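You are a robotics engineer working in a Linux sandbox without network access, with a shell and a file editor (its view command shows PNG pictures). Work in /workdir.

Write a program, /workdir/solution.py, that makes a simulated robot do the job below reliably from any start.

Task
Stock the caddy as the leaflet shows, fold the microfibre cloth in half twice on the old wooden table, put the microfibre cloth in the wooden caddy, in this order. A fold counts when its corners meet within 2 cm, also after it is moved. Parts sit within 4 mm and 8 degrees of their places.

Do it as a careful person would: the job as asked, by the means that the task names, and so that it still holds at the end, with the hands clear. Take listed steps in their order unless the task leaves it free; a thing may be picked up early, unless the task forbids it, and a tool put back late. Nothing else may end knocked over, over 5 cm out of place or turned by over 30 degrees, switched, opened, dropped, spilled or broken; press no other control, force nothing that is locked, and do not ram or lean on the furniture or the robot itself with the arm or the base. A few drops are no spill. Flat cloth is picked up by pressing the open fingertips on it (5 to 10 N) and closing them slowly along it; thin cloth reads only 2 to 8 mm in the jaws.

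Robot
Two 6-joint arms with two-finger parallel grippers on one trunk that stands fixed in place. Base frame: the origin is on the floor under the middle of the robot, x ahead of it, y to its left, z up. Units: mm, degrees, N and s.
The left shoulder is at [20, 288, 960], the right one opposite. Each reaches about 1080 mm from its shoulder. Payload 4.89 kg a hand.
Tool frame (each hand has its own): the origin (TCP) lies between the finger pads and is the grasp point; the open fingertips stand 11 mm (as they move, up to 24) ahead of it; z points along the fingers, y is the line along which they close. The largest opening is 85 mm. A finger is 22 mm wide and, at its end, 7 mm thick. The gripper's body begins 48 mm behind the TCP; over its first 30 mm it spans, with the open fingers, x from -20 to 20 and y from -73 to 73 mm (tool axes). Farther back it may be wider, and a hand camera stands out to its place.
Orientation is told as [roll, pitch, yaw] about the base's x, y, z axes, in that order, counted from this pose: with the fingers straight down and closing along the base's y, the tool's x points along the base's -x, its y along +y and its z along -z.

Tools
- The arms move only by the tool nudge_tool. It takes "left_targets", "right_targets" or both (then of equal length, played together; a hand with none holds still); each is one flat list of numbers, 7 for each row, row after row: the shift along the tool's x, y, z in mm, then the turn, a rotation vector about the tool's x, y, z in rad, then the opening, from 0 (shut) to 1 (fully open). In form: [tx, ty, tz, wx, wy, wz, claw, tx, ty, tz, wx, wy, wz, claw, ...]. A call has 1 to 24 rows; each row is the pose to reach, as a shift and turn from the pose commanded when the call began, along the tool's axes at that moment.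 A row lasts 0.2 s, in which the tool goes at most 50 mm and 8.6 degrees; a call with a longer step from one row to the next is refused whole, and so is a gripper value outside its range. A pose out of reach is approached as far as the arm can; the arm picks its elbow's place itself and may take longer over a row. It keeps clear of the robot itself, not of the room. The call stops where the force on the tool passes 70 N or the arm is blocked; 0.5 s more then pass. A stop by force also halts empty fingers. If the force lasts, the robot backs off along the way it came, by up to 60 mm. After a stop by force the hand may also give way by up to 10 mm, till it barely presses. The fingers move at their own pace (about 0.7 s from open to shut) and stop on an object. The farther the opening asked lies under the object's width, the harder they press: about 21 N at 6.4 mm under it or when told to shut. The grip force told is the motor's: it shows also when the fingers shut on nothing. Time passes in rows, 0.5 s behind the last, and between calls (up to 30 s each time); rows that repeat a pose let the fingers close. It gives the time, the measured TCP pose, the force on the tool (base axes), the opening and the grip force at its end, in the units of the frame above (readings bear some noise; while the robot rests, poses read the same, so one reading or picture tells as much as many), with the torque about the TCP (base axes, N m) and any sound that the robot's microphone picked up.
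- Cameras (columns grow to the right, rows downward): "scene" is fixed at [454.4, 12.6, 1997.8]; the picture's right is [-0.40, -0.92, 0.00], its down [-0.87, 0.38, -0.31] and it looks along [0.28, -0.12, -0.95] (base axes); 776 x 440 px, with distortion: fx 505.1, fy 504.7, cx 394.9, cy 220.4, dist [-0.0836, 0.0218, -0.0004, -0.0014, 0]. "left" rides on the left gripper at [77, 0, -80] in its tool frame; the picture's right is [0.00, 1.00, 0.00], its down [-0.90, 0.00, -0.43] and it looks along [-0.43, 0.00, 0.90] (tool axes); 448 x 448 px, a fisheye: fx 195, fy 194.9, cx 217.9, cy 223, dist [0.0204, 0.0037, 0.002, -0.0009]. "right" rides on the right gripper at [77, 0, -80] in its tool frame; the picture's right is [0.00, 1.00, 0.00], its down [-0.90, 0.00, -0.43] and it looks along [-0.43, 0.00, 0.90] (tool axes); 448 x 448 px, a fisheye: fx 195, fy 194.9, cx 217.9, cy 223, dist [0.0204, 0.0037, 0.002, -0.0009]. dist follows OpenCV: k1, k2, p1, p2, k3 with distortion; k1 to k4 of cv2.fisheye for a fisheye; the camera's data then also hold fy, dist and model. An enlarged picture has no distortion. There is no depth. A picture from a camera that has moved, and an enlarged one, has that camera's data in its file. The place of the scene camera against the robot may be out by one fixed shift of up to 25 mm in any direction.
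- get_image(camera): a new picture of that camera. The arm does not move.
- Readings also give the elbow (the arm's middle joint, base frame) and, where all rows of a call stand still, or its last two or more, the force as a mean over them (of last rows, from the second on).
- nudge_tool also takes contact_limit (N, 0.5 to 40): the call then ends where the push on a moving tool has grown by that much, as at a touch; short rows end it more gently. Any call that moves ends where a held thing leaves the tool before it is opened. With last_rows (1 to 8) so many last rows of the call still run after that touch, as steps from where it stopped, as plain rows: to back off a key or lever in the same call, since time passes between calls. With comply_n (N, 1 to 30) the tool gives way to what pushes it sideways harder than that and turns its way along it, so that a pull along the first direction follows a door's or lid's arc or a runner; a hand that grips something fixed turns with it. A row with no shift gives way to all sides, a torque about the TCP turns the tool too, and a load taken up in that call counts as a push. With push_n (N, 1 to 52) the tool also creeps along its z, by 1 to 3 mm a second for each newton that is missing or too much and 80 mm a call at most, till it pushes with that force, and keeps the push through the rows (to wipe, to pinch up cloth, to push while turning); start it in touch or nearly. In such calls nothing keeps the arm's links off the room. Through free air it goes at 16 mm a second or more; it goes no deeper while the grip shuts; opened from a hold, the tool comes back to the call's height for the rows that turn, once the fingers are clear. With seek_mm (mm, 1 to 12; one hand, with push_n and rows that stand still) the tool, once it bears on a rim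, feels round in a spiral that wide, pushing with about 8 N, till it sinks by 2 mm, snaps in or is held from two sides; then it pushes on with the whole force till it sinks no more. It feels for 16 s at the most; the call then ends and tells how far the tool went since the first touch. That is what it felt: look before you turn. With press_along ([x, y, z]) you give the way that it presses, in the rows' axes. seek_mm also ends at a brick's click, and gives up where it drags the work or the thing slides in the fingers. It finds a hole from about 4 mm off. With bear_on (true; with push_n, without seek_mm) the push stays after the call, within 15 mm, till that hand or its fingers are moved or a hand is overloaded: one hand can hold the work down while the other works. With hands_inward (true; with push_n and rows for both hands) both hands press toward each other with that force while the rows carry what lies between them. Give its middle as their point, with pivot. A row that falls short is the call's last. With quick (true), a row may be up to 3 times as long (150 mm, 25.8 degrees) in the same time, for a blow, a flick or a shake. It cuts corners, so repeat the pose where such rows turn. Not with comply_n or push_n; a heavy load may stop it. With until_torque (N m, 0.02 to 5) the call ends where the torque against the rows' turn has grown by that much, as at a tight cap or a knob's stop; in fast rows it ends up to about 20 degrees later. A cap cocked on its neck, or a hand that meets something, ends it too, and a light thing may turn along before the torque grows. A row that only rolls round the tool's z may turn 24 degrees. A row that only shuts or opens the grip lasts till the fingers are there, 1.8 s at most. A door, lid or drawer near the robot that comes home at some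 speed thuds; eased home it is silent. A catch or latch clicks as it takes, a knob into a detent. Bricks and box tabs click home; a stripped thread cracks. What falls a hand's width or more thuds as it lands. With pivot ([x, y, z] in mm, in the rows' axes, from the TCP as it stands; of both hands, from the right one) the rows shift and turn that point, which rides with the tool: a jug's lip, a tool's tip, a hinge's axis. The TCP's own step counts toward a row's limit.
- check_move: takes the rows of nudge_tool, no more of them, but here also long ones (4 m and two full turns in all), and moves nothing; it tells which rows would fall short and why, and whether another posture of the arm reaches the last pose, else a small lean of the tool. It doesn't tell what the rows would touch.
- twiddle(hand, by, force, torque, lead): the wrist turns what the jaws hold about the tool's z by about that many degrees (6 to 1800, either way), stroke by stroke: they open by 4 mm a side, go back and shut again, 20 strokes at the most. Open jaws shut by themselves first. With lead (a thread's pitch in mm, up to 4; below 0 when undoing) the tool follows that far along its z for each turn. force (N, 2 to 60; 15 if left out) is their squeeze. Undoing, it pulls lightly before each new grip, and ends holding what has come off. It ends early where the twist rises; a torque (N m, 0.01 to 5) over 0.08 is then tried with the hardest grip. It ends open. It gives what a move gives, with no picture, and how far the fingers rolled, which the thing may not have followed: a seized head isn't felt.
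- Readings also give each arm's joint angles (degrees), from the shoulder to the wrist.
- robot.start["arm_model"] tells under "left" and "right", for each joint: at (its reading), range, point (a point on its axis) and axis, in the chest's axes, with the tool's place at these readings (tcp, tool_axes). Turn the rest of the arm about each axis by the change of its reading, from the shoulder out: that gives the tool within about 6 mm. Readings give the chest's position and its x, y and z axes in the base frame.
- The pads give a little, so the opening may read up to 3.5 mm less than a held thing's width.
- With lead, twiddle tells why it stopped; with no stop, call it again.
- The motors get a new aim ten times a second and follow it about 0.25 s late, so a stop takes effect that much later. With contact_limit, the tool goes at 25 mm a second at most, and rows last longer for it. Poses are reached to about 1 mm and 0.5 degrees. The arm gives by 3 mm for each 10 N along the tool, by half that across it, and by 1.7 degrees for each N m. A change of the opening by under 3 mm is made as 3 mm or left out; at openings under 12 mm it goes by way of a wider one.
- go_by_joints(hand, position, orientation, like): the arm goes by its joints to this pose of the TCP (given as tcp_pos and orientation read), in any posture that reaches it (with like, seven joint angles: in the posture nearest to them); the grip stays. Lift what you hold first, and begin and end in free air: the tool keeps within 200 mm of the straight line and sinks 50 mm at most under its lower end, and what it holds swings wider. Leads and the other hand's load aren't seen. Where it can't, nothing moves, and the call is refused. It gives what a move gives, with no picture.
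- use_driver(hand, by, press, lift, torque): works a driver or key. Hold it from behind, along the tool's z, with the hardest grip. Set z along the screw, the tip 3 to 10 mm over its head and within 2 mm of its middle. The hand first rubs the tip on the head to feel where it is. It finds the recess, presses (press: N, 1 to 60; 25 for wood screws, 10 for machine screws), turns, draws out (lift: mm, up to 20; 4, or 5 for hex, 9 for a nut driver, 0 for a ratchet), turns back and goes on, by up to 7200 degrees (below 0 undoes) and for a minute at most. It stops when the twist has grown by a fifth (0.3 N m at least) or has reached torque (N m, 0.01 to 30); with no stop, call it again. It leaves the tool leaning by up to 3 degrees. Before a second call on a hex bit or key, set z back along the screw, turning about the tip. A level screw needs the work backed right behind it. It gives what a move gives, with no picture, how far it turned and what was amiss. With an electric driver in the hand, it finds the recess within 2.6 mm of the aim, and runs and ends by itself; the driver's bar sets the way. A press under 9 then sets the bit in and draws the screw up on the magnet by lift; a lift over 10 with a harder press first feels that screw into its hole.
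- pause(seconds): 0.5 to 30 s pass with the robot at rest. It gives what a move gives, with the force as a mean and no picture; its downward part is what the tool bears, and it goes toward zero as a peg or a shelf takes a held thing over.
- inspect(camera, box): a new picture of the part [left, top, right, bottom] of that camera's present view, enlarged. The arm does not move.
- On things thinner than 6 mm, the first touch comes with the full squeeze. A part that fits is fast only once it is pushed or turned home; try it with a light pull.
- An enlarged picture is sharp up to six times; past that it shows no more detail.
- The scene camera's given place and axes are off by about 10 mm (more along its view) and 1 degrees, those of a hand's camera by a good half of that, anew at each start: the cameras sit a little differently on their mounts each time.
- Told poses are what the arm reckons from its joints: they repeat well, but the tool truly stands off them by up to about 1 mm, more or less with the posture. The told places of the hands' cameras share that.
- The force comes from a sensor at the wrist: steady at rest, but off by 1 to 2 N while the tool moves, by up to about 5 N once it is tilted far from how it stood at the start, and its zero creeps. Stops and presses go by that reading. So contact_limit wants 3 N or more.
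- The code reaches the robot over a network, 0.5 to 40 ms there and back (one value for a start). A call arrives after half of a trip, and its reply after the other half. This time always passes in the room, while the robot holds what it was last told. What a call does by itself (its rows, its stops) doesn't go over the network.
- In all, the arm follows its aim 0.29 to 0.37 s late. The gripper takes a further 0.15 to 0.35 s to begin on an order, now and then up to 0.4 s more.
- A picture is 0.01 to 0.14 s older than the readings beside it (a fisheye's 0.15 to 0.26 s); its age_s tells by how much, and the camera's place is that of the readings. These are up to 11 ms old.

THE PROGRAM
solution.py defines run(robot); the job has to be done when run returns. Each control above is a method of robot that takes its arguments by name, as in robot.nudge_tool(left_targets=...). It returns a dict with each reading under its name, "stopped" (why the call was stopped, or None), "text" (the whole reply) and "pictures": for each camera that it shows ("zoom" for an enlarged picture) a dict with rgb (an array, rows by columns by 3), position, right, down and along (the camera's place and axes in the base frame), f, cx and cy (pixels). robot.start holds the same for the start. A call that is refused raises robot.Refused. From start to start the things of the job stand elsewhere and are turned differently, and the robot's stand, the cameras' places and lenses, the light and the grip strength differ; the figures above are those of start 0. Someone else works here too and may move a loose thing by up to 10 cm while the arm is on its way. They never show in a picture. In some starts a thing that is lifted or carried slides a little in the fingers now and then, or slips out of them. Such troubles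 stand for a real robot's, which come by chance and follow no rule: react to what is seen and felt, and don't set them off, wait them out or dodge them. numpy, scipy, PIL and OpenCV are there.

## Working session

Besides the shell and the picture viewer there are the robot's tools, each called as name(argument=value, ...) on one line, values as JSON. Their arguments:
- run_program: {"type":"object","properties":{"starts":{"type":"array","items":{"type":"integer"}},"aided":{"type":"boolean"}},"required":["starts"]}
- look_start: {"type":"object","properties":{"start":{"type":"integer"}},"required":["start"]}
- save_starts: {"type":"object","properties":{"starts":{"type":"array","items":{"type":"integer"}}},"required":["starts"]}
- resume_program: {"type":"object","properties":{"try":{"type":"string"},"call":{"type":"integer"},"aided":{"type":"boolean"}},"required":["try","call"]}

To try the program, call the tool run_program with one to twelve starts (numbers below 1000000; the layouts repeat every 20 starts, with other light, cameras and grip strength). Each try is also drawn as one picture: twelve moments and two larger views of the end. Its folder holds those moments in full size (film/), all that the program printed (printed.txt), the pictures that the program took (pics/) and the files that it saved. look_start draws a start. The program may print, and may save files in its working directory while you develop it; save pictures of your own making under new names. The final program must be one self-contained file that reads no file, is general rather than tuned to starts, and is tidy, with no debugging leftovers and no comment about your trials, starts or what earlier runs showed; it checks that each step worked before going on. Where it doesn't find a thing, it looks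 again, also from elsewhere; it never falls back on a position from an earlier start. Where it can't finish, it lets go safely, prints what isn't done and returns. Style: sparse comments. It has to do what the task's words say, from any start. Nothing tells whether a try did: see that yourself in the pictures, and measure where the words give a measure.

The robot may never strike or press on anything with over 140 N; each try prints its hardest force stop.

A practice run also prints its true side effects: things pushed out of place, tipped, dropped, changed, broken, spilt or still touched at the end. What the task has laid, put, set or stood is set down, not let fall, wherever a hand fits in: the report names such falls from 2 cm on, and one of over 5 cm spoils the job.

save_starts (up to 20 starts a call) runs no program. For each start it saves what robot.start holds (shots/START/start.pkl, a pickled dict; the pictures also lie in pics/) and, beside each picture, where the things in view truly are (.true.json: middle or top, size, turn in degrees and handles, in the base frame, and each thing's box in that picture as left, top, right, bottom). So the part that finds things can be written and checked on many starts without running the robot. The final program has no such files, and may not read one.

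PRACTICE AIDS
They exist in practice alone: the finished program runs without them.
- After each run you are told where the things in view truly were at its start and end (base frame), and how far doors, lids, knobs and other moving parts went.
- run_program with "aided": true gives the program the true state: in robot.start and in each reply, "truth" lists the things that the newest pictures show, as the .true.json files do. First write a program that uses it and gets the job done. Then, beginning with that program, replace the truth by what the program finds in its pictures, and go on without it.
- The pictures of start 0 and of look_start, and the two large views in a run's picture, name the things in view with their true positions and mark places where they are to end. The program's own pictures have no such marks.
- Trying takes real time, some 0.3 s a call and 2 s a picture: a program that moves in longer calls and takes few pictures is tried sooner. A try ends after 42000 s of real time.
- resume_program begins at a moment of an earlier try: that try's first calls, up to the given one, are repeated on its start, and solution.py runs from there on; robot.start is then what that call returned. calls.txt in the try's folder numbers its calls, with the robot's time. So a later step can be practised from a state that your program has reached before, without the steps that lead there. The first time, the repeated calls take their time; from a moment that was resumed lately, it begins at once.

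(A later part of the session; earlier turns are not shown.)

View /workdir/pics/m.png

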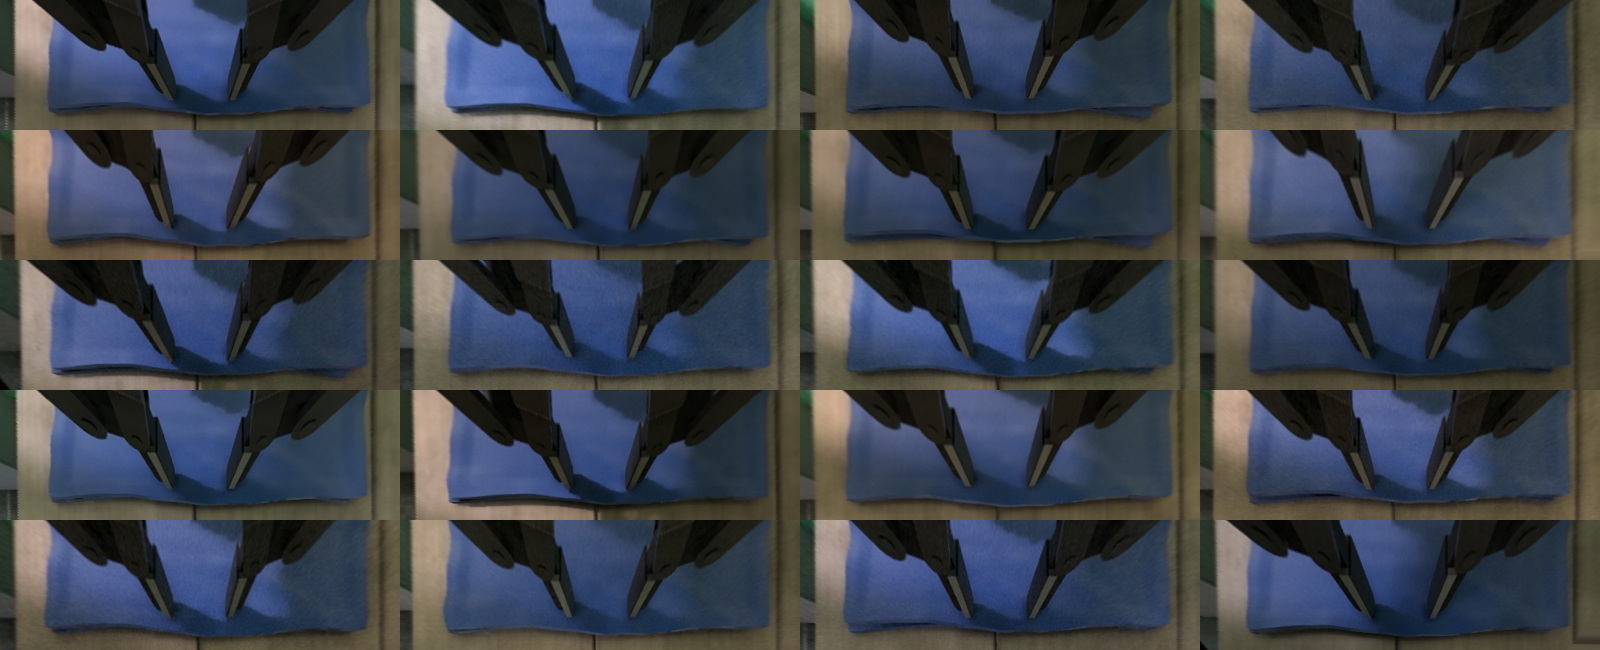

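```bash
cd /workdir && wc -l solution.py dev/*.py | tail -80 && cat dev/fold.py
```

```text
    20 dev/mont.py
    20 dev/off.py
     1 dev/opt.py
    18 dev/rep.py
    11 dev/rep2.py
    20 dev/replay.py
   123 dev/scene.py
   243 dev/see.py
     8 dev/sh.py
    52 dev/spy.py
   345 dev/stock.py
    14 dev/t_17.py
    18 dev/t_403.py
    21 dev/t_574.py
    19 dev/t_612.py
    13 dev/t_612b.py
    11 dev/t_642.py
    16 dev/t_662.py
    16 dev/t_690.py
    11 dev/t_690b.py
    37 dev/t_701.py
     9 dev/t_711.py
    18 dev/t_751.py
    20 dev/t_751b.py
    14 dev/t_bias.py
    24 dev/t_black.py
    22 dev/t_c10.py
    19 dev/t_c5.py
    41 dev/t_c6.py
    22 dev/t_c7.py
    19 dev/t_c8.py
    13 dev/t_c9.py
    14 dev/t_check.py
    12 dev/t_check2.py
    17 dev/t_check3.py
     6 dev/t_col.py
    23 dev/t_corner.py
    23 dev/t_corner2.py
    25 dev/t_corner3.py
    28 dev/t_corner4.py
    17 dev/t_det.py
    20 dev/t_fold.py
    20 dev/t_fold2.py
    28 dev/t_hang.py
    12 dev/t_hang2.py
    23 dev/t_hang3.py
     9 dev/t_held.py
    16 dev/t_held2.py
    23 dev/t_held3.py
    12 dev/t_leaf.py
    13 dev/t_lie.py
    25 dev/t_lie2.py
    15 dev/t_low.py
    29 dev/t_lying.py
    23 dev/t_norm.py
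    11 dev/t_orig.py
    18 dev/t_pack.py
    35 dev/t_plan.py
    24 dev/t_plan2.py
    20 dev/t_pose.py
    20 dev/t_pose2.py
    17 dev/t_pose3.py
    19 dev/t_prof.py
    38 dev/t_rate.py
    22 dev/t_rate2.py
     9 dev/t_rate3.py
    23 dev/t_reg.py
    18 dev/t_roll.py
    19 dev/t_see.py
    11 dev/t_side.py
    27 dev/t_stage.py
    15 dev/t_strip.py
    16 dev/t_tilt.py
    20 dev/t_torch.py
    31 dev/t_wall.py
    19 dev/v_lying.py
    11 dev/v_tilt.py
     1 dev/var.py
    20 dev/var0.py
  6217 total


# Where each hand pinches, from the middle of the ridge that the two raise, and its turn.
IN_LINE = {'left': ([125, 0, 0], 0), 'right': ([-125, 0, 0], 0)}
ABREAST = {'left': ([0, 60, 0], -90), 'right': ([0, -60, 0], 90)}
OFF_CORNER = {'left': ([0, 62, 0], -90), 'right': ([0, -50, 0], 90)}
# The cloth as it lies flat, folded once and folded twice, and how it is pinched then.
Stage = namedtuple('Stage', 'size thickness grips opening tilt push sinking_rows')
OPEN = Stage((318, 318), 6, IN_LINE, 0.5, 0, 7, 3)
STRIP = Stage((322, 158), 12, ABREAST, 0.6, 0, 7, 3)
PACK = Stage((162, 162), 19, OFF_CORNER, 0.75, 12, 9, 5)
STAGES = OPEN, STRIP, PACK


def hand_poses(grips, p, yaw, tilt=0):
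    S = turn(yaw) @ turn(tilt, [0, 1, 0])
    return {h: (p + S @ offset, S @ tool(twist)) for h, (offset, twist) in grips.items()}


def rolled(p, R, angle):
    """The right hand's pose, turned about the ridge in its fingertips as far as it stays in reach."""
    for share in np.linspace(1, 0, 11):
        S = turn(share * angle, -R[:, 0])
        if reachable('right', p + tips(0) * (S @ UP - UP), S @ R):
            break
    return p + tips(0) * (S @ UP - UP), S @ R


def ridge(cloth, stage):
    """The middle and the turn of the line to pinch. The offsets allow for the layers' sliding as they are laid.
    The twice folded cloth is taken round its spine, with the far fingers lower so that they catch the bottom layer."""
    if stage is OPEN:
        p, yaw = cloth.middle + cloth.frame @ [0, -4.5, 0], cloth.yaw + 0.35
    elif stage is STRIP:
        p, yaw = cloth.middle + cloth.frame @ [-11, -3, 0], cloth.yaw - 0.1
    else:
        far_right, far_left = cloth.corners[2:]
        yaw = heading(far_left - far_right) - 90
        p = (far_left + far_right) / 2 + turn(yaw) @ [-22, 0, 0]
    back = turn(yaw) @ turn(stage.tilt, [0, 1, 0]) @ UP
    return at(p, TABLE + stage.thickness + 1) + tips(85 * stage.opening) * back, yaw


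class Folder:
    """Folds the cloth and lays it in the caddy, with both hands. Lifted by a line across it, the cloth hangs
    in two halves, which stay together as it is drawn down to one side."""

    def __init__(self, bench):
        self.bench, self.body = bench, bench.body
        self.near = self.grips = self.seen = None

    def wall(self):
        """How far the caddy reaches to the left."""
        return self.bench.caddy.cloud()[:, 1].max()

    def lane(self, p):
        """A y near the point's that is in reach of both hands and clear of the caddy."""
        return min(p[1], max(175, self.wall() + 160))

    def find(self):
        """The cloth as it lies, seen whole from above, and its stage."""
        bench, body = self.bench, self.body
        if self.near is None:
            self.near = bench.caddy.top + [0, 300, 0]
        for dx, dy, yaw in ((0, 0, 0), (0, 0, 0), (0, 0, 30), (0, 150, 0), (60, -200, -30), (-60, -400, 0), (0, 0, 0)):
            target, R = at(self.near, TABLE) + [dx, dy, 0], tool(yaw)
            view = body.look_with(*leaned('right', target + 415 * UP - R @ body.lens['position'], R, target))
            bench.follow_caddy(view)
            outline, plain = find_cloth(view, target, bench.things())
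            if outline is not None:
                cloth = Patch(outline)
                note('cloth', plain, cloth.middle, cloth.yaw, cloth.sides, cloth.area / cloth.size.prod(), cloth=cloth)
                self.near = cloth.middle
                if plain > 0.97 and apart(cloth.middle, target) < 60:
                    stage = min(STAGES, key=lambda s: np.abs(cloth.size - s.size).max())
                    if np.abs(cloth.size - stage.size).max() > 30 or cloth.area < 0.85 * cloth.size.prod():
                        raise Failed('the cloth does not lie as it should')
                    return cloth, stage
        raise Failed('the cloth is nowhere to be seen whole')

    def in_place(self, cloth, stage):
        """Tells whether a new picture shows the cloth's outline where it was."""
        view, things = self.body.look(), [self.body.left_hand(), self.bench.caddy, *self.bench.things()]
        rim = cloth.outline[::6] * [1, 1, 0]
        out = unit(rim - at(cloth.middle, 0))
        levels = TABLE, TABLE + stage.thickness + 6
        inner, outer = (np.array([rim + d * out + z * UP for z in levels]) for d in (-5, 7))
        seen = (view.sees(inner, things) & view.sees(outer, things)).all(0)
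        agrees = (view.shows('blue', inner).max(0) > 0.5) & (view.shows('blue', outer).min(0) < 0.5)
        note('in place', seen.sum(), agrees[seen].mean())
        return agrees[seen].sum() >= 0.7 * seen.sum()

    def drag(self, cloth, stage, shift):
        """Slides the cloth by the fingertips of one hand, set near its leading edge."""
        body, rim = self.body, cloth.outline - cloth.middle
        p = at(cloth.middle + 0.7 * rim[(unit(rim) @ unit(shift)).argmax()], TABLE + stage.thickness + tips(60) + 1)
        hand = max(HANDS, key=lambda h: posture(h, p, tool())[0])
        R = tool((heading(shift) + 90) % 180 - 90)
        note('drag', hand, p, shift)
        if hand == 'left':
            body.go({'right': (body.pos('right') - [0, 300, 0],)})
        body.go({hand: (*leaned(hand, at(p, 950), R), 0.7)}, {hand: (p + 30 * UP, R)})
        body.go({hand: (p,)}, contact_limit=8)
        body.still({hand: [0.7] * 3}, push_n=5)
        body.go({hand: (body.pos(hand) + shift,)}, step=8, push_n=5)
        body.go({hand: leaned(hand, at(body.pos(hand), 950), R)})
        body.go({'left': PARK})
        self.near = cloth.middle + shift

    def take(self, cloth, stage):
        """Pinches the cloth with both hands; returns the middle and the turn of the ridge."""
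        body, (p, yaw) = self.body, ridge(cloth, stage)
        poses = hand_poses(stage.grips, p, yaw, stage.tilt)
        inward = at([self.bench.edge + 165, max(160, self.wall() + stage.size[1] / 2 + 65)] - p[:2], 0)
        for share in np.linspace(0, 1, 11):
            if all(reachable(h, q + share * inward + 40 * UP, R, 20 if share else 5) for h, (q, R) in poses.items()):
                break
        if share:
            self.drag(cloth, stage, share * inward)
            raise Retry('the cloth lay out of reach')
        for h in ('right', 'left'):
            q, R = poses[h]
            body.go({h: (*leaned(h, at(q, 980) + OUTWARD[h], R), stage.opening)})
        self.grips = stage.grips
        body.go({h: leaned(h, at(q, 900), R) for h, (q, R) in poses.items()},
                {h: (q + 30 * UP, R) for h, (q, R) in poses.items()})
        body.go(poses, hold=1, contact_limit=15)
        if not self.in_place(cloth, stage):
            raise Retry('the cloth was moved')
        self.pinch(stage)
        return p, yaw

    def pinch(self, stage):
        """Presses the fingertips on the cloth and closes them slowly along it."""
        body, rows = self.body, [stage.opening] * stage.sinking_rows + list(np.linspace(stage.opening, 0, 12))
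        for _ in range(4):
            if not body.still({h: rows + [0] * 5 for h in HANDS}, push_n=stage.push):
                break
            rows = list(np.arange(min(map(body.width, HANDS)) / 85, 0, -stage.opening / 11))
        # A fingertip that bears on the table can stall the jaws.
        if max(map(body.width, HANDS)) > 22:
            body.go({h: (body.pos(h) + 3 * UP,) for h in HANDS}, step=2, hold=5)
        note('pinch', *[(body.width(h), body.read[h + '_finger_force'], body.pos(h)[2].item()) for h in HANDS])
        self.check_hold()

    def check_hold(self):
        if not all(2 < self.body.width(h) < 26 for h in HANDS):
            raise Retry('the fingers do not hold the cloth')

    def carry(self, path, step, roll=0):
        """Takes the ridge through places (x, y, z, turn), with the right hand rolled about it."""
        for *p, yaw in path:
            poses = hand_poses(self.grips, np.array(p), yaw)
            poses['right'] = rolled(*poses['right'], roll)
            stop = {h: leaned(h, *pose) for h, pose in poses.items()}
            for _ in range(3):
                stopped = self.body.go(stop, step=step)
                self.check_hold()
                if not stopped:
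                    break
            self.near = np.array(p)

    def evening_roll(self, y):
        """Hangs the cloth over the table and looks at its corners. Rolling the right hand shifts the layers against
        each other; returns the roll that brings the corners together."""
        self.carry([(self.bench.edge + 100, y, 975, 0)], 20)
        self.body.robot.pause(seconds=0.5)
        patch = self.body.pos('right') + grid(np.arange(-60, 60, 0.5), np.arange(-55, 20, 0.5), [-145])[:, :, 0]
        ends = layer_ends(self.body.look(patch[::20, ::20].reshape(-1, 3)), patch)
        note('ends', ends, hang=True)
        return 0 if ends is None else np.clip(4 * (ends[0] - ends[1] - 5), -25, 25)

    def let_go(self):
        body, self.grips = self.body, None
        body.still({h: [max(claw, body.claw[h]) for claw in (0.1, 0.2, 0.3, 0.4, 0.4, 0.4)] for h in HANDS})
        body.go({h: leaned(h, at(body.pos(h), 920), body.rot(h)) for h in HANDS}, step=25)
        body.go({h: leaned(h, at(body.pos(h), 980) + OUTWARD[h], body.rot(h)) for h in HANDS})
        body.go({'left': PARK})

    def set_down(self):
        """Lays what still hangs from the hands on the table, and lets go."""
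        body = self.body
        if self.grips:
            p = (body.pos('left') + body.pos('right')) / 2
            if p[2] > 810:
                x, y = self.bench.edge + 200, self.wall() + 190
                body.go(*({h: leaned(h, *pose) for h, pose in hand_poses(self.grips, q, 0).items()}
                          for q in (at(p, 975), np.array([x - 150, y, 975]), np.array([x, y, 810]))), step=20)
                self.near = np.array([x - 80, y, TABLE])
            self.let_go()

    def fold_once(self, p, yaw):
        x = self.bench.edge + 211
        y = max(self.wall() + 70, min(100, p[1] + 10))
        self.carry([((p[0] + x) / 2, (p[1] + y) / 2, 930, yaw / 2), (x, y - 35, 932, 0)], 15)
        self.carry([(x, y + 10, 915, 0), (x, y + 150, 782, 0), (x, y + 160, 782, 0)], 18)
        self.near -= [0, 70, 0]

    def fold_again(self, p, yaw):
        """The hanging halves are lowered well clear of the table's edge, then drawn over it, which keeps them taut."""
        x, y = self.bench.edge, self.lane(p)
        self.carry([(p[0] - 20, p[1], 940, yaw)], 20)
        roll = self.evening_roll(y)
        self.carry([(x - 62, y, 945, 0), (x - 62, y, 865, 0)], 20, roll)
        self.carry([(x - 24, y, 850, 0), (x + 31, y, 805, 0), (x + 71, y, 797, 0), (x + 178, y, 792, 0)], 16, roll)
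        note('laid', roll, hang=True)
        self.near -= [60, 0, 0]

    def caddy_stays(self, caddy):
        hanging = Boxes(self.near, caddy.frame, [[[-120, -90, -190], [25, 90, 0]]])
        self.bench.follow_caddy(self.body.look(), [self.body.left_hand(), hanging])
        return np.linalg.norm((self.bench.caddy.pose - caddy.pose) * [1, 1, 2, 0]) < 10

    def stow(self, p, yaw):
        """The folded cloth hangs by its spine and is drawn over the caddy's near wall."""
        self.carry([(p[0] - 60, p[1], 945, yaw)], 20)
        roll = min(0, self.evening_roll(self.lane(p)))
        for _ in range(4):
            caddy = self.bench.caddy
            for leg, step in (([(-225, 975)], 25), ([(-225, 910), (-200, 908), (-150, 885)], 18),
                              ([(-105, 845)], 18), ([(-56, 808), (-17, 798)], 12)):
                self.carry([(*caddy.point(s, 0, z), caddy.pose[2] + 1.5) for s, z in leg], step, roll)
                if not self.caddy_stays(caddy):
                    self.carry([(*at(self.near, 975), caddy.pose[2])], 20, roll)
                    break
            else:
                self.near = caddy.point(-55, 0, FLOOR)
                note('laid', roll, hang=True)
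                return
        raise Failed('the caddy does not keep still')

    def bring_to(self, folds):
        """Works on the cloth till a picture shows that many folds; one more stands for its lying in the caddy."""
        trouble = 'the cloth did not stay as it was laid'
        for _ in range(7):
            if self.seen is None:
                self.seen = self.find()
            cloth, stage = self.seen
            inside = (self.bench.caddy.ground(0.85 * cloth.corners + 0.15 * cloth.middle) == FLOOR).all()
            if STAGES.index(stage) + (stage is PACK and inside) >= folds:
                return
            self.seen = None
            try:
                (self.fold_once, self.fold_again, self.stow)[STAGES.index(stage)](*self.take(cloth, stage))
                self.let_go()
            except Retry as error:
                note('RETRY', error)
                trouble = error
                self.set_down()
        raise Failed(trouble)
```

```bash
cd /workdir; ls -t dev | head -30
```

```text
strip.pkl
t_c10.py
t_c9.py
t_c8.py
t_c7.py
cloth.pkl
t_c6.py
t_c5.py
mk_cloth.py
t_corner4.py
t_corner3.py
corner.pkl
t_corner2.py
t_corner.py
j82.py
t_roll.py
t_751b.py
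t_751.py
j81.py
e30.py
stock.py
t_tilt.py
bench.py
items.py
v_tilt.py
tilt.pkl
mk_tilt.py
t_check3.py
t_690b.py
t_check2.py
```

```bash
cd /workdir && cat dev/head.py dev/geo.py dev/see.py
```

```text
"""Stock the caddy as its leaflet shows, fold the cloth in half twice and lay it in the caddy."""
from collections import namedtuple
from contextlib import suppress
from functools import partial

import cv2
import numpy as np
from scipy.ndimage import gaussian_filter1d, maximum_filter
from scipy.optimize import least_squares
from scipy.sparse import coo_matrix
from scipy.sparse.csgraph import dijkstra
from scipy.spatial.distance import cdist
from scipy.spatial.transform import Rotation as Rot

HANDS = ('left', 'right')
BASES = {'left': np.array([60.0, 420.0, 960.0]), 'right': np.array([60.0, -420.0, 960.0])}
OUTWARD = {'left': np.array([0.0, 130.0, 0.0]), 'right': np.array([0.0, -130.0, 0.0])}
UP = np.array([0.0, 0.0, 1.0])
TABLE = 750.0
RIM, FLOOR = TABLE + 30, TABLE + 6
LIFT = 20.0
ABOVE_ALL = TABLE + 140

# In the leaflet's order. hole: x, y, radius in the caddy's frame (x toward the holes).
# parts: stacked cylinders (from, to, radius, colour). hold: height and width where it is gripped.
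Kind = namedtuple('Kind', 'name hole hold parts')
KINDS = [
    Kind('screw jar', (120, -58, 28), (44, 56),
         ((1.5, 27.5, 27, 'orange'), (27.5, 49, 27.2, 'any'), (49, 52, 26, 'orange'), (52, 59, 28, 'orange'),
          (59, 61, 26.5, 'orange'))),
    Kind('grease tub', (122, 58, 24), (40, 48),
         ((1.5, 44, 23, 'green'), (44, 50, 24, 'green'), (50, 52, 22.5, 'green'))),
    Kind('cleaner can', (76, 0, 20), (76, 38),
         ((1.5, 87, 19, 'blue'), (87, 90, 17, 'blue'), (90, 109, 18, 'white'), (109, 112, 15.6, 'white'))),
    Kind('oil bottle', (69, -76, 16), (52, 30),
         ((1.5, 68, 15, 'yellow'), (68, 79.5, 7.7, 'red'), (79.5, 90, 3.6, 'red'), (90, 102, 1.8, 'red'))),
    Kind('torch', (138, 1, 14), (99, 31),
         ((1.5, 94, 13, 'black'), (94, 116, 15.5, 'black'), (116, 117.5, 13, 'white'))),
    Kind('brush', (69, 76, 12), (51, 22),
         ((1.5, 61, 11, 'red'), (61, 75.5, 10.3, 'steel'), (75.5, 87, 10.5, 'grey'), (87, 96, 11.5, 'grey'),
          (96, 107, 8.7, 'grey'))),
]
# Hue rises from the first figure to the second and falls from the third to the fourth; then saturation's rise.
HUES = {'red': (-20, -8, 12, 17, (0.3, 0.5)), 'orange': (8, 13, 23, 28, (0.2, 0.45)),
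        'yellow': (34, 39, 54, 64, (0.52, 0.66)), 'green': (70, 100, 165, 185, (0.08, 0.2)),
        'blue': (192, 206, 235, 255, (0.14, 0.3))}


class Failed(Exception):
    """The job can't go on."""


class Retry(Exception):
    """This attempt at a step came to nothing."""


def unit(v):
    v = np.asarray(v, float)
    return v / np.maximum(np.linalg.norm(v, axis=-1, keepdims=True), 1e-9)


def at(p, z):
    return np.array([p[0], p[1], z], float)


def apart(P, q):
    """Level distance."""
    return np.linalg.norm(np.asarray(P)[..., :2] - np.asarray(q)[..., :2], axis=-1)


def turn(deg, axis=UP):
    return Rot.from_rotvec(unit(axis) * np.radians(deg)).as_matrix()


def tool(yaw=0.0, pitch=0.0, roll=0.0):
    return Rot.from_euler('xyz', [roll, pitch, yaw], degrees=True).as_matrix() @ np.diag([-1.0, 1.0, -1.0])


def rotvec(R):
    return Rot.from_matrix(R).as_rotvec()


def heading(v):
    return float(np.degrees(np.arctan2(v[1], v[0])))


def ramp(x, a, b):
    return np.clip((x - a) / (b - a), 0, 1)


def grid(*axes):
    return np.stack(np.meshgrid(*axes, indexing='ij'), -1).astype(float)


def ring(n):
    a = np.linspace(0, 2 * np.pi, n, endpoint=False)
    return np.c_[np.cos(a), np.sin(a), np.zeros(n)]


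def tips(width):
    """How far the fingertips stand ahead of the TCP."""
    return float(np.interp(width, [0, 21, 42, 64, 85], [24, 24, 22.1, 17.7, 10.7]))


def hand_boxes(width):
    """Fingertips, fingers, links, body, wrist and camera as boxes in the tool's frame."""
    w, t = width / 2, tips(width)
    return np.array([[[-12, w, t - 10], [12, w + 8, t]],
                     [[-12, -w - 8, t - 10], [12, -w, t]],
                     [[-12, w, t - 38], [12, w + 13, t - 10]],
                     [[-12, -w - 13, t - 38], [12, -w, t - 10]],
                     [[-20, w + 1, -48], [20, w + 29, t - 36]],
                     [[-20, -w - 29, -48], [20, -w - 1, t - 36]],
                     [[-20, -73, -78], [20, 73, -48]],
                     [[-38, -65, -110], [38, 65, -78]],
                     [[-54, -45, -290], [45, 45, -78]],
                     [[38, -26, -120], [102, 26, -58]]], float)


def underhang(R, width):
    """How far the hand reaches below the TCP."""
    boxes = hand_boxes(width)
    return -np.minimum(boxes[:, 0] * R[2], boxes[:, 1] * R[2]).sum(1).min()


def wrist(hand, p, R):
    """The two joints behind the hand, the link that leads on from them and the normal of the arm's plane."""
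    side = 1 if hand == 'left' else -1
    w = p - 242 * R[:, 2] - BASES[hand]
    a = np.arctan2(w[..., 1], w[..., 0]) + side * np.arcsin(134 / np.maximum(np.hypot(w[..., 0], w[..., 1]), 134))
    across = np.stack([-np.sin(a), np.cos(a), 0 * a], -1)
    link = unit(np.cross(R[:, 2], across))
    return BASES[hand] + w - 100 * link + np.array([0 * across, 134 * side * across]), link, across


def posture(hand, p, R):
    """The arm's spare reach, its wrist roll and its wrist bend (degrees) at a pose of the TCP."""
    joints, link, across = wrist(hand, p, R)
    arm = joints[1] - BASES[hand]
    spare = np.minimum(817 - np.linalg.norm(arm, axis=-1), (arm * np.cross(across, UP)).sum(-1) - 130)
    return spare, np.degrees(np.arctan2(link @ R[:, 1], -link @ R[:, 0])), np.degrees(np.arccos(across @ R[:, 2]))


def reachable(hand, p, R, spare=6):
    left, roll, bend = posture(hand, p, R)
    return (left > spare) & (np.abs(roll) < 164 + 8 * (spare < 4)) & (np.abs(bend - 90) < 62 + 4 * (spare < 4))


def leaned(hand, p, R, pivot=None):
    """The pose, tipped about a point (the fingertips) toward the arm's base as far as it takes to be in reach."""
    pivot = p + tips(0) * R[:, 2] if pivot is None else pivot
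    for angle in range(0, 37, 2):
        S = turn(angle, np.cross(UP, BASES[hand] - p))
        if reachable(hand, pivot + S @ (p - pivot), S @ R):
            break
    return pivot + S @ (p - pivot), S @ R


def clearance(p, R, width, points):
    """Least distance, up to 40, of the right hand and wrist from the points and from just under the table's top."""
    joints = wrist('right', p, R)[0]
    least = min(40.0, p[2] - underhang(R, width) - TABLE + 8, joints[:, 2].min() - 62 - TABLE,
                cdist(joints, points).min() - 62)
    q = (points - p) @ R
    q = q[(np.abs(q[:, 0] - 24) < 120) & (np.abs(q[:, 1]) < 115) & (q[:, 2] < 65)]
    boxes = hand_boxes(width)
    d = np.abs(q[:, None] - boxes.mean(1)) - (boxes[:, 1] - boxes[:, 0]) / 2
    return (np.linalg.norm(np.maximum(d, 0), axis=2) + np.minimum(d.max(2), 0)).min(initial=least)


def way(hand, p0, R0, p1, R1):
    """A straight move that turns about the upright the way the wrist allows: pose(t), length, angle."""
    q = Rot.from_matrix(R1 @ R0.T).as_quat()
    twist = (np.degrees(2 * np.arctan2(q[2], q[3])) + 180) % 360 - 180
    wanted = posture(hand, p0, R0)[1] - posture(hand, p1, R1)[1]
    twist += 360 * np.round((wanted - twist) / 360)
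    lean = rotvec(R0.T @ turn(-twist) @ R1)
    shift = np.asarray(p1, float) - p0

    def pose(t):
        return p0 + t * shift, turn(t * twist) @ R0 @ Rot.from_rotvec(t * lean).as_matrix()

    return pose, np.linalg.norm(shift), abs(twist) + np.degrees(np.linalg.norm(lean))


def hand_cloud(width):
    return np.vstack([grid(*(np.linspace(a, b, int((b - a) / 9) + 2) for a, b in box.T)).reshape(-1, 3)
                      for box in hand_boxes(width)])


def lowest_levels(tops, cell, shape):
    """For each cell of a height map, the least height of the shape's origin that keeps it on top."""
    shape = shape[np.argsort(shape[:, 2])]
    offsets, first = np.unique(np.round(shape[:, :2] / cell).astype(int), axis=0, return_index=True)
    pad = np.abs(offsets).max()
    padded, levels = np.pad(tops, pad), np.zeros_like(tops)
    for (i, j), z in zip(offsets + pad, shape[first, 2]):
        np.maximum(levels, padded[i:i + tops.shape[0], j:j + tops.shape[1]] - np.float32(z), out=levels)
    return levels


def cheapest_path(costs, heights, start, end):
    """The indices of the cheapest path through a grid of (turn, x, y); climbing counts as way."""
    index = np.arange(costs.size).reshape(costs.shape)
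    cuts = {-1: (slice(1, None), slice(None, -1)), 0: (slice(None), slice(None)), 1: (slice(None, -1), slice(1, None))}
    weights, rows, columns = [], [], []
    for step in ((1, 0, 0), (0, 1, 0), (0, 0, 1), (0, 1, 1), (0, 1, -1)):
        a, b = zip(*(cuts[s] for s in step))
        weight = (costs[a] + costs[b]) * (np.linalg.norm(step) + np.abs(heights[a] - heights[b]))
        for values, part in ((weights, weight), (rows, index[a]), (columns, index[b])):
            values.append(part[np.isfinite(weight)])
    graph = coo_matrix((np.concatenate(weights), (np.concatenate(rows), np.concatenate(columns))), (costs.size,) * 2)
    before = dijkstra(graph.tocsr(), False, index[end], True)[1]
    path = [index[start]]
    while before[path[-1]] >= 0:
        path.append(before[path[-1]])
    return np.unravel_index(path, costs.shape) if path[-1] == index[end] else None


def route(start, end, shape, points, ground, margin, nearest):
    """Poses that take a shape in the right hand from start to above end, low over the ground and round the points."""
    (p0, R0), (p1, R1) = start, end
    pose, _, angle = way('right', p0, R0, p1, R1)
    poses = [pose(t) for t in np.linspace(0, 1, int(angle / 10) + 2)]
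    cell, low, high = max(4, margin / 2), np.minimum(p0, p1), np.maximum(p0, p1)
    cells = grid(*(np.arange(a - 300, b + 300, cell) for a, b in zip(low[:2], high[:2])), [0])[:, :, 0]

    def index(P):
        steps = np.round((P - cells[0, 0])[..., :2] / cell).astype(int)
        return tuple(np.clip(steps, 0, np.array(cells.shape[:2]) - 1).T)

    tops, k = ground(cells).astype('f4'), 2 * int(margin / cell) + 1
    under = cv2.erode(tops, np.ones((7, 7), 'u1'))
    np.maximum.at(tops, index(points), points[:, 2])
    tops = cv2.dilate(tops, cv2.getStructuringElement(cv2.MORPH_ELLIPSE, (k, k)))
    corner = [min(low[0] - cell, max(nearest, low[0] - 150)), low[1] - 15, 0]
    allowed = ((cells >= corner) & (cells <= high + 120)).all(-1)
    levels, costs = np.zeros((2, len(poses), *tops.shape), 'f4')
    ball = 62 * unit(grid(np.arange(-8, 9), np.arange(-8, 9), [-4]).reshape(-1, 3))
    for i, (p, R) in enumerate(poses):
        joints = [joint - p + ball for joint in wrist('right', p, R)[0]]
        levels[i] = lowest_levels(tops, cell, np.vstack([shape @ R.T, *joints])) + LIFT
        bottom = levels[i] + (shape @ R[2]).min()
        ok = allowed & (bottom < ABOVE_ALL + 25)
        ok[ok] = reachable('right', cells[ok] + np.outer(levels[i][ok], UP), R, 2)
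        costs[i] = np.where(ok, 1 + np.maximum(bottom - under, LIFT) / 6, np.inf)
    path = cheapest_path(costs, levels / cell, (0, *index(p0)), (len(poses) - 1, *index(p1)))
    if path is None:
        return None
    places = np.vstack([p0, cells[path[1:]][1:-1], p1])
    heights = maximum_filter(levels[path], 5, mode='nearest')
    return [(at(places[i], heights[i]), poses[path[0][i]][1]) for i in [*range(0, len(heights) - 1, 2), -1]]


class Boxes:
    """Boxes in a frame, as something that hides the view."""

    def __init__(self, p, R, boxes):
        self.p, self.R, self.boxes = p, R, np.array(boxes, float)

    def blocks(self, eye, P, grow=0.0):
        o, d = (eye - self.p) @ self.R, (P - eye) @ self.R
        d = np.where(np.abs(d) < 1e-6, 1e-6, d)
        hit = np.zeros(P.shape[:-1], bool)
        for low, high in self.boxes:
            a, b = (low - grow - o) / d, (high + grow - o) / d
            enter, leave = np.minimum(a, b).max(-1), np.maximum(a, b).min(-1)
            hit |= (enter <= leave) & (enter <= 1) & (leave >= 0)
        return hit


class View:
    """A picture with its camera. fix: how that camera truly sits (shift, turn), in its own axes."""

    def __init__(self, pic, fix, hand=None):
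        self.pic, self.hand = pic, hand
        self.rgb = np.asarray(pic['rgb'])
        self.f = np.array([pic['f'], pic.get('fy', pic['f'])], float)
        self.c = np.array([pic['cx'], pic['cy']]) - 0.5
        self.fisheye = pic.get('model') == 'fisheye'
        self.told = Rot.from_matrix(np.array([pic[k] for k in ('right', 'down', 'along')], float).T)
        self.tone = np.sqrt(self.rgb.astype('f4'))
        self.tints = None
        self.mount(fix)

    def mount(self, fix):
        self.eye = np.asarray(self.pic['position'], float) + self.told.apply(fix[:3])
        self.axes = (self.told * Rot.from_rotvec(fix[3:])).as_matrix()

    def project(self, P):
        d = (P - self.eye) @ self.axes
        if self.fisheye:
            r = np.maximum(np.hypot(d[..., 0], d[..., 1]), 1e-9)
            a = np.minimum(np.arctan2(r, d[..., 2]), 1.5)
            s = a * np.polyval([*self.pic['dist'][::-1], 1], a * a) / r
        else:
            s = 1 / np.maximum(d[..., 2], 1e-3)
        return d[..., :2] * s[..., None] * self.f + self.c

    def inside(self, uv):
        ok = ((uv > 4) & (uv < np.array(self.rgb.shape[1::-1]) - 5)).all(-1)
        return ok & (np.linalg.norm(uv - self.c, axis=-1) < 212) if self.fisheye else ok

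    def sees(self, P, things=()):
        """Which points are in the picture, hidden neither by the hand nor by the things."""
        p, R, width = self.hand
        ok = self.inside(self.project(P)) & ~Boxes(p, R, hand_boxes(width)[:-1]).blocks(self.eye, P)
        for thing in things:
            ok &= ~thing.blocks(self.eye, P, 1.5)
        return ok

    def flat(self, image, P):
        uv = self.project(P).astype('f4')
        return cv2.remap(image, uv[..., 0], uv[..., 1], cv2.INTER_LINEAR, borderMode=cv2.BORDER_REPLICATE)

    def tint(self, colour):
        """How well each pixel fits a colour, from 0 to 1."""
        if self.tints is None:
            h, s, v = cv2.split(cv2.cvtColor(cv2.GaussianBlur(self.rgb.astype('f4') / 255, (0, 0), 0.6),
                                             cv2.COLOR_RGB2HSV))
            h, burnt, v = (h + 60) % 360 - 60, ramp(v, 0.9, 0.97), v / np.percentile(v, 85)
            self.tints = {name: ramp(h, a, b) * ramp(h, d, c) * ramp(s, *strong) * ramp(v, 0.06, 0.14)
                          for name, (a, b, c, d, strong) in HUES.items()}
            light_yellow = burnt * ramp(h, 48, 54) * ramp(h, 68, 62) * ramp(s, 0.14, 0.28)
            self.tints.update(white=ramp(s, 0.36, 0.16) * ramp(v, 0.25, 0.55), any=np.ones_like(v),
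                              black=ramp(v, 0.5, 0.33) * ramp(s, 0.55, 0.38), pale=1 - s,
                              grey=ramp(v, 0.85, 0.55) * ramp(s * ramp(v, 0, 0.3), 0.4, 0.24),
                              steel=1 - 0.8 * self.tints['red'], burnt=burnt * ramp(s, 0.45, 0.3),
                              yellow=np.maximum(self.tints['yellow'], light_yellow))
        return self.tints[colour]

    def shows(self, colour, P):
        uv = np.clip(np.round(self.project(P)).astype(int), 0, np.array(self.rgb.shape[1::-1]) - 1)
        return self.tint(colour)[uv[..., 1], uv[..., 0]]

    def edges(self, P, T, reach, image=None):
        """The strongest edge within reach (px) of each point, across its tangent: place, normal, strength."""
        uv = self.project(P)
        t = unit(self.project(P + 0.2 * T) - uv)
        n = t[:, ::-1] * [1, -1]
        s = np.arange(-reach - 2.5, reach + 2.6, 0.5)
        cut = 0
        for k in (-1, 0, 1):
            q = ((uv + k * t)[:, None] + n[:, None] * s[:, None]).astype('f4')
            cut = cut + cv2.remap(self.tone if image is None else image, q[..., 0], q[..., 1], cv2.INTER_CUBIC,
                                  borderMode=cv2.BORDER_REPLICATE) / 3
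        g = np.linalg.norm(np.atleast_3d(gaussian_filter1d(cut, 1.5, axis=1, order=1)), axis=2)
        peaks = g * (g >= maximum_filter(g, (1, 3))) * np.exp(-0.5 * (s / reach) ** 2)
        i = np.argmax(peaks[:, 4:-4], 1) + 4
        a, b, c = (g[np.arange(len(i)), i + k] for k in (-1, 0, 1))
        off = s[i] + 0.5 * np.clip(0.5 * (a - c) / np.minimum(a - 2 * b + c, -1e-6), -1, 1)
        return uv + n * off[:, None], n, b * (b >= np.maximum(a, c))

    def contrast(self, P, T, shifts):
        """For each shift of the points, how much of them lies on edges along their tangents, from 0 to 1."""
        step = max(1.0, 1.2 * self.f[0] / np.linalg.norm(P.mean(0) - self.eye))
        n = unit(self.project(P + 0.2 * T) - self.project(P))[:, ::-1] * [step, -step]
        uv = self.project(P + shifts[:, None])
        a, b = (cv2.remap(self.tone, *cv2.split((uv + s * n).astype('f4')), cv2.INTER_LINEAR,
                          borderMode=cv2.BORDER_REPLICATE) for s in (-1, 1))
        change = np.linalg.norm(a - b, axis=2)
        return (change / (change + 1.2)).mean(1)

    def misfit(self, P, found, normals):
        return ((self.project(P) - found) * normals).sum(1)

    def support(self, P, T, mm=0.7):
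        """How well an edge bears out each point, from 0 to 1."""
        slack = max(0.8, mm * self.f[0] / np.median(np.linalg.norm(P - self.eye, axis=1)))
        found, n, strength = self.edges(P, T, 3 * slack)
        return ramp(strength, 0.04, 0.14) * ramp(np.abs(self.misfit(P, found, n)), 1.6 * slack, 0.6 * slack)


def solve(residuals, x, scale=0.7):
    """Least squares that shrugs off outliers."""
    for loss in ('soft_l1', 'cauchy'):
        x = x + least_squares(lambda d: residuals(x + d), np.zeros(len(x)), loss=loss, f_scale=scale,
                              x_scale='jac', max_nfev=25).x
    return x


def track(view, pose, outline, place, reaches, prior=None):
    """Fits pose to the picture's edges. outline(pose) gives model points and tangents, place their frame."""
    for reach in reaches:
        P, T = outline(pose)
        if len(P) < 12:
            break
        o, R = place(pose)
        scale = view.f[0] / np.median(np.linalg.norm(o + P @ R.T - view.eye, axis=1))
        found, n, strength = view.edges(o + P @ R.T, T @ R.T, max(1.5, reach * scale))
        weight = ramp(strength, 0.03, 0.15)

        def residuals(q):
            o, R = place(q)
            return np.r_[weight * view.misfit(o + P @ R.T, found, n), prior(q) if prior else []]

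        pose = solve(residuals, pose, max(0.6, 0.25 * scale))
    return pose


def caddy_frame(pose):
    return np.array([pose[0], pose[1], pose[3]]), turn(pose[2])


def caddy_edges(filled):
    """Points and tangents of the edges of the caddy's top."""
    P, T = [], []
    for kind in KINDS:
        if kind not in filled:
            x, y, r = kind.hole
            P.append([x, y, 0] + r * ring(40))
            T.append(np.cross(UP, ring(40)))
    for x0, x1, y in ((-160, 160, 103), (-154, 45, 97)):
        corners = np.array([[x0, -y, 0], [x1, -y, 0], [x1, y, 0], [x0, y, 0]], float)
        for a, b in zip(corners, np.roll(corners, -1, 0)):
            P.append(np.linspace(a, b, int(np.linalg.norm(b - a) / 5))[1:-1])
            T.append(np.tile(unit(b - a), (len(P[-1]), 1)))
    return np.vstack(P), np.vstack(T)


def caddy_guesses(view, near, span, filled, things, height):
    """The likeliest poses (x, y, yaw, height) of the caddy within span of a point."""
    cell, pad = 2.0, 100
    steps = np.arange(-int(span / cell) - pad, int(span / cell) + pad + 1) * cell
    G = grid(near[0] + steps, near[1] + steps, [height])[:, :, 0]
    seen = view.sees(G, things).astype('f4')
    flat = cv2.GaussianBlur(view.flat(view.tone, G), (0, 0), 0.7)
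    gx, gy = np.gradient(flat, axis=(0, 1))
    energy = (gx * gx + gy * gy).sum(2) + 0.05
    fields = [cv2.GaussianBlur(f.sum(2) / energy * seen, (0, 0), 0.7) for f in (gx * gx - gy * gy, 2 * gx * gy)]
    P, T = caddy_edges(filled)
    guesses = []
    for yaw in np.arange(-42, 42.1, 1.5):
        i, j = np.round((P @ turn(yaw).T)[:, :2] / cell + pad).astype(int).T
        t = T @ turn(yaw).T
        masks = np.zeros((3, 2 * pad + 1, 2 * pad + 1), 'f4')
        masks[:, i, j] = t[:, 1] ** 2 - t[:, 0] ** 2, -2 * t[:, 0] * t[:, 1], np.ones(len(t))
        a, b, count = (cv2.matchTemplate(f, m, cv2.TM_CCORR) for f, m in zip(fields + [seen], masks))
        score = (a + b) / np.maximum(count, 0.45 * len(P))
        for _ in range(2):
            i, j = np.unravel_index(score.argmax(), score.shape)
            guesses.append((score[i, j], np.r_[G[i + pad, j + pad, :2], yaw, height]))
            score[max(i - 2, 0):i + 3, max(j - 2, 0):j + 3] = 0
    return [pose for _, pose in sorted(guesses, key=lambda g: -g[0])[:4]]


def fit_caddy(view, pose, filled, things, loose=False):
    """Refines a pose of the caddy (its height too, if loose) and rates it from 0 to 1."""
    P, T = caddy_edges(filled)

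    def outline(q):
        o, R = caddy_frame(q)
        ok = view.sees(o + P @ R.T, things)
        return P[ok], T[ok]

    height = pose[3]
    pose = track(view, pose, outline, lambda q: caddy_frame(q if loose else [*q[:3], height]),
                 (5, 4, 3, 2, 1.5) if loose else (2.5, 2, 1.2), lambda q: [0.01 * (q[3] - height)])
    (p, t), (o, R) = outline(pose), caddy_frame(pose)
    if len(p) < 40:
        return pose, 0.0
    return pose, view.support(o + p @ R.T, t @ R.T, 1.2 if loose else 0.7).sum() / max(len(p), 0.3 * len(P))


def find_caddy(view, near, span, filled=(), things=(), height=RIM, loose=False):
    guesses = caddy_guesses(view, near, span, filled, things, height)
    return max((fit_caddy(view, g, filled, things, loose) for g in guesses), key=lambda fit: fit[1])


def calibrate(views, poses):
    """The camera's true mounting and the caddy's pose from several views of it, with the share of edges that agree."""
    P, T = caddy_edges(())
    poses = list(poses)
    x = np.r_[np.zeros(6), np.mean(poses, 0)]
    for reach in (4, 2.5):
        marks = []
        for view, pose in zip(views, poses):
            o, R = caddy_frame(pose)
            ok = view.sees(o + P @ R.T)
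            found, n, strength = view.edges(o + P[ok] @ R.T, T[ok] @ R.T, reach)
            marks.append((P[ok][strength > 0.08], found[strength > 0.08], n[strength > 0.08]))

        def residuals(x):
            o, R = caddy_frame(x[6:])
            for view in views:
                view.mount(x[:6] * MOUNT)
            return np.concatenate([v.misfit(o + p @ R.T, found, n) for v, (p, found, n) in zip(views, marks)])

        x = solve(residuals, x)
        agree = np.split(np.abs(residuals(x)) < 1.5, np.cumsum([len(m[0]) for m in marks])[:-1])
        poses = [x[6:]] * len(views)
    return x[:6] * MOUNT, x[6:], min(a.mean() for a in agree)


MOUNT = np.array([1, 1, 1, 0.003, 0.003, 0.003])
```

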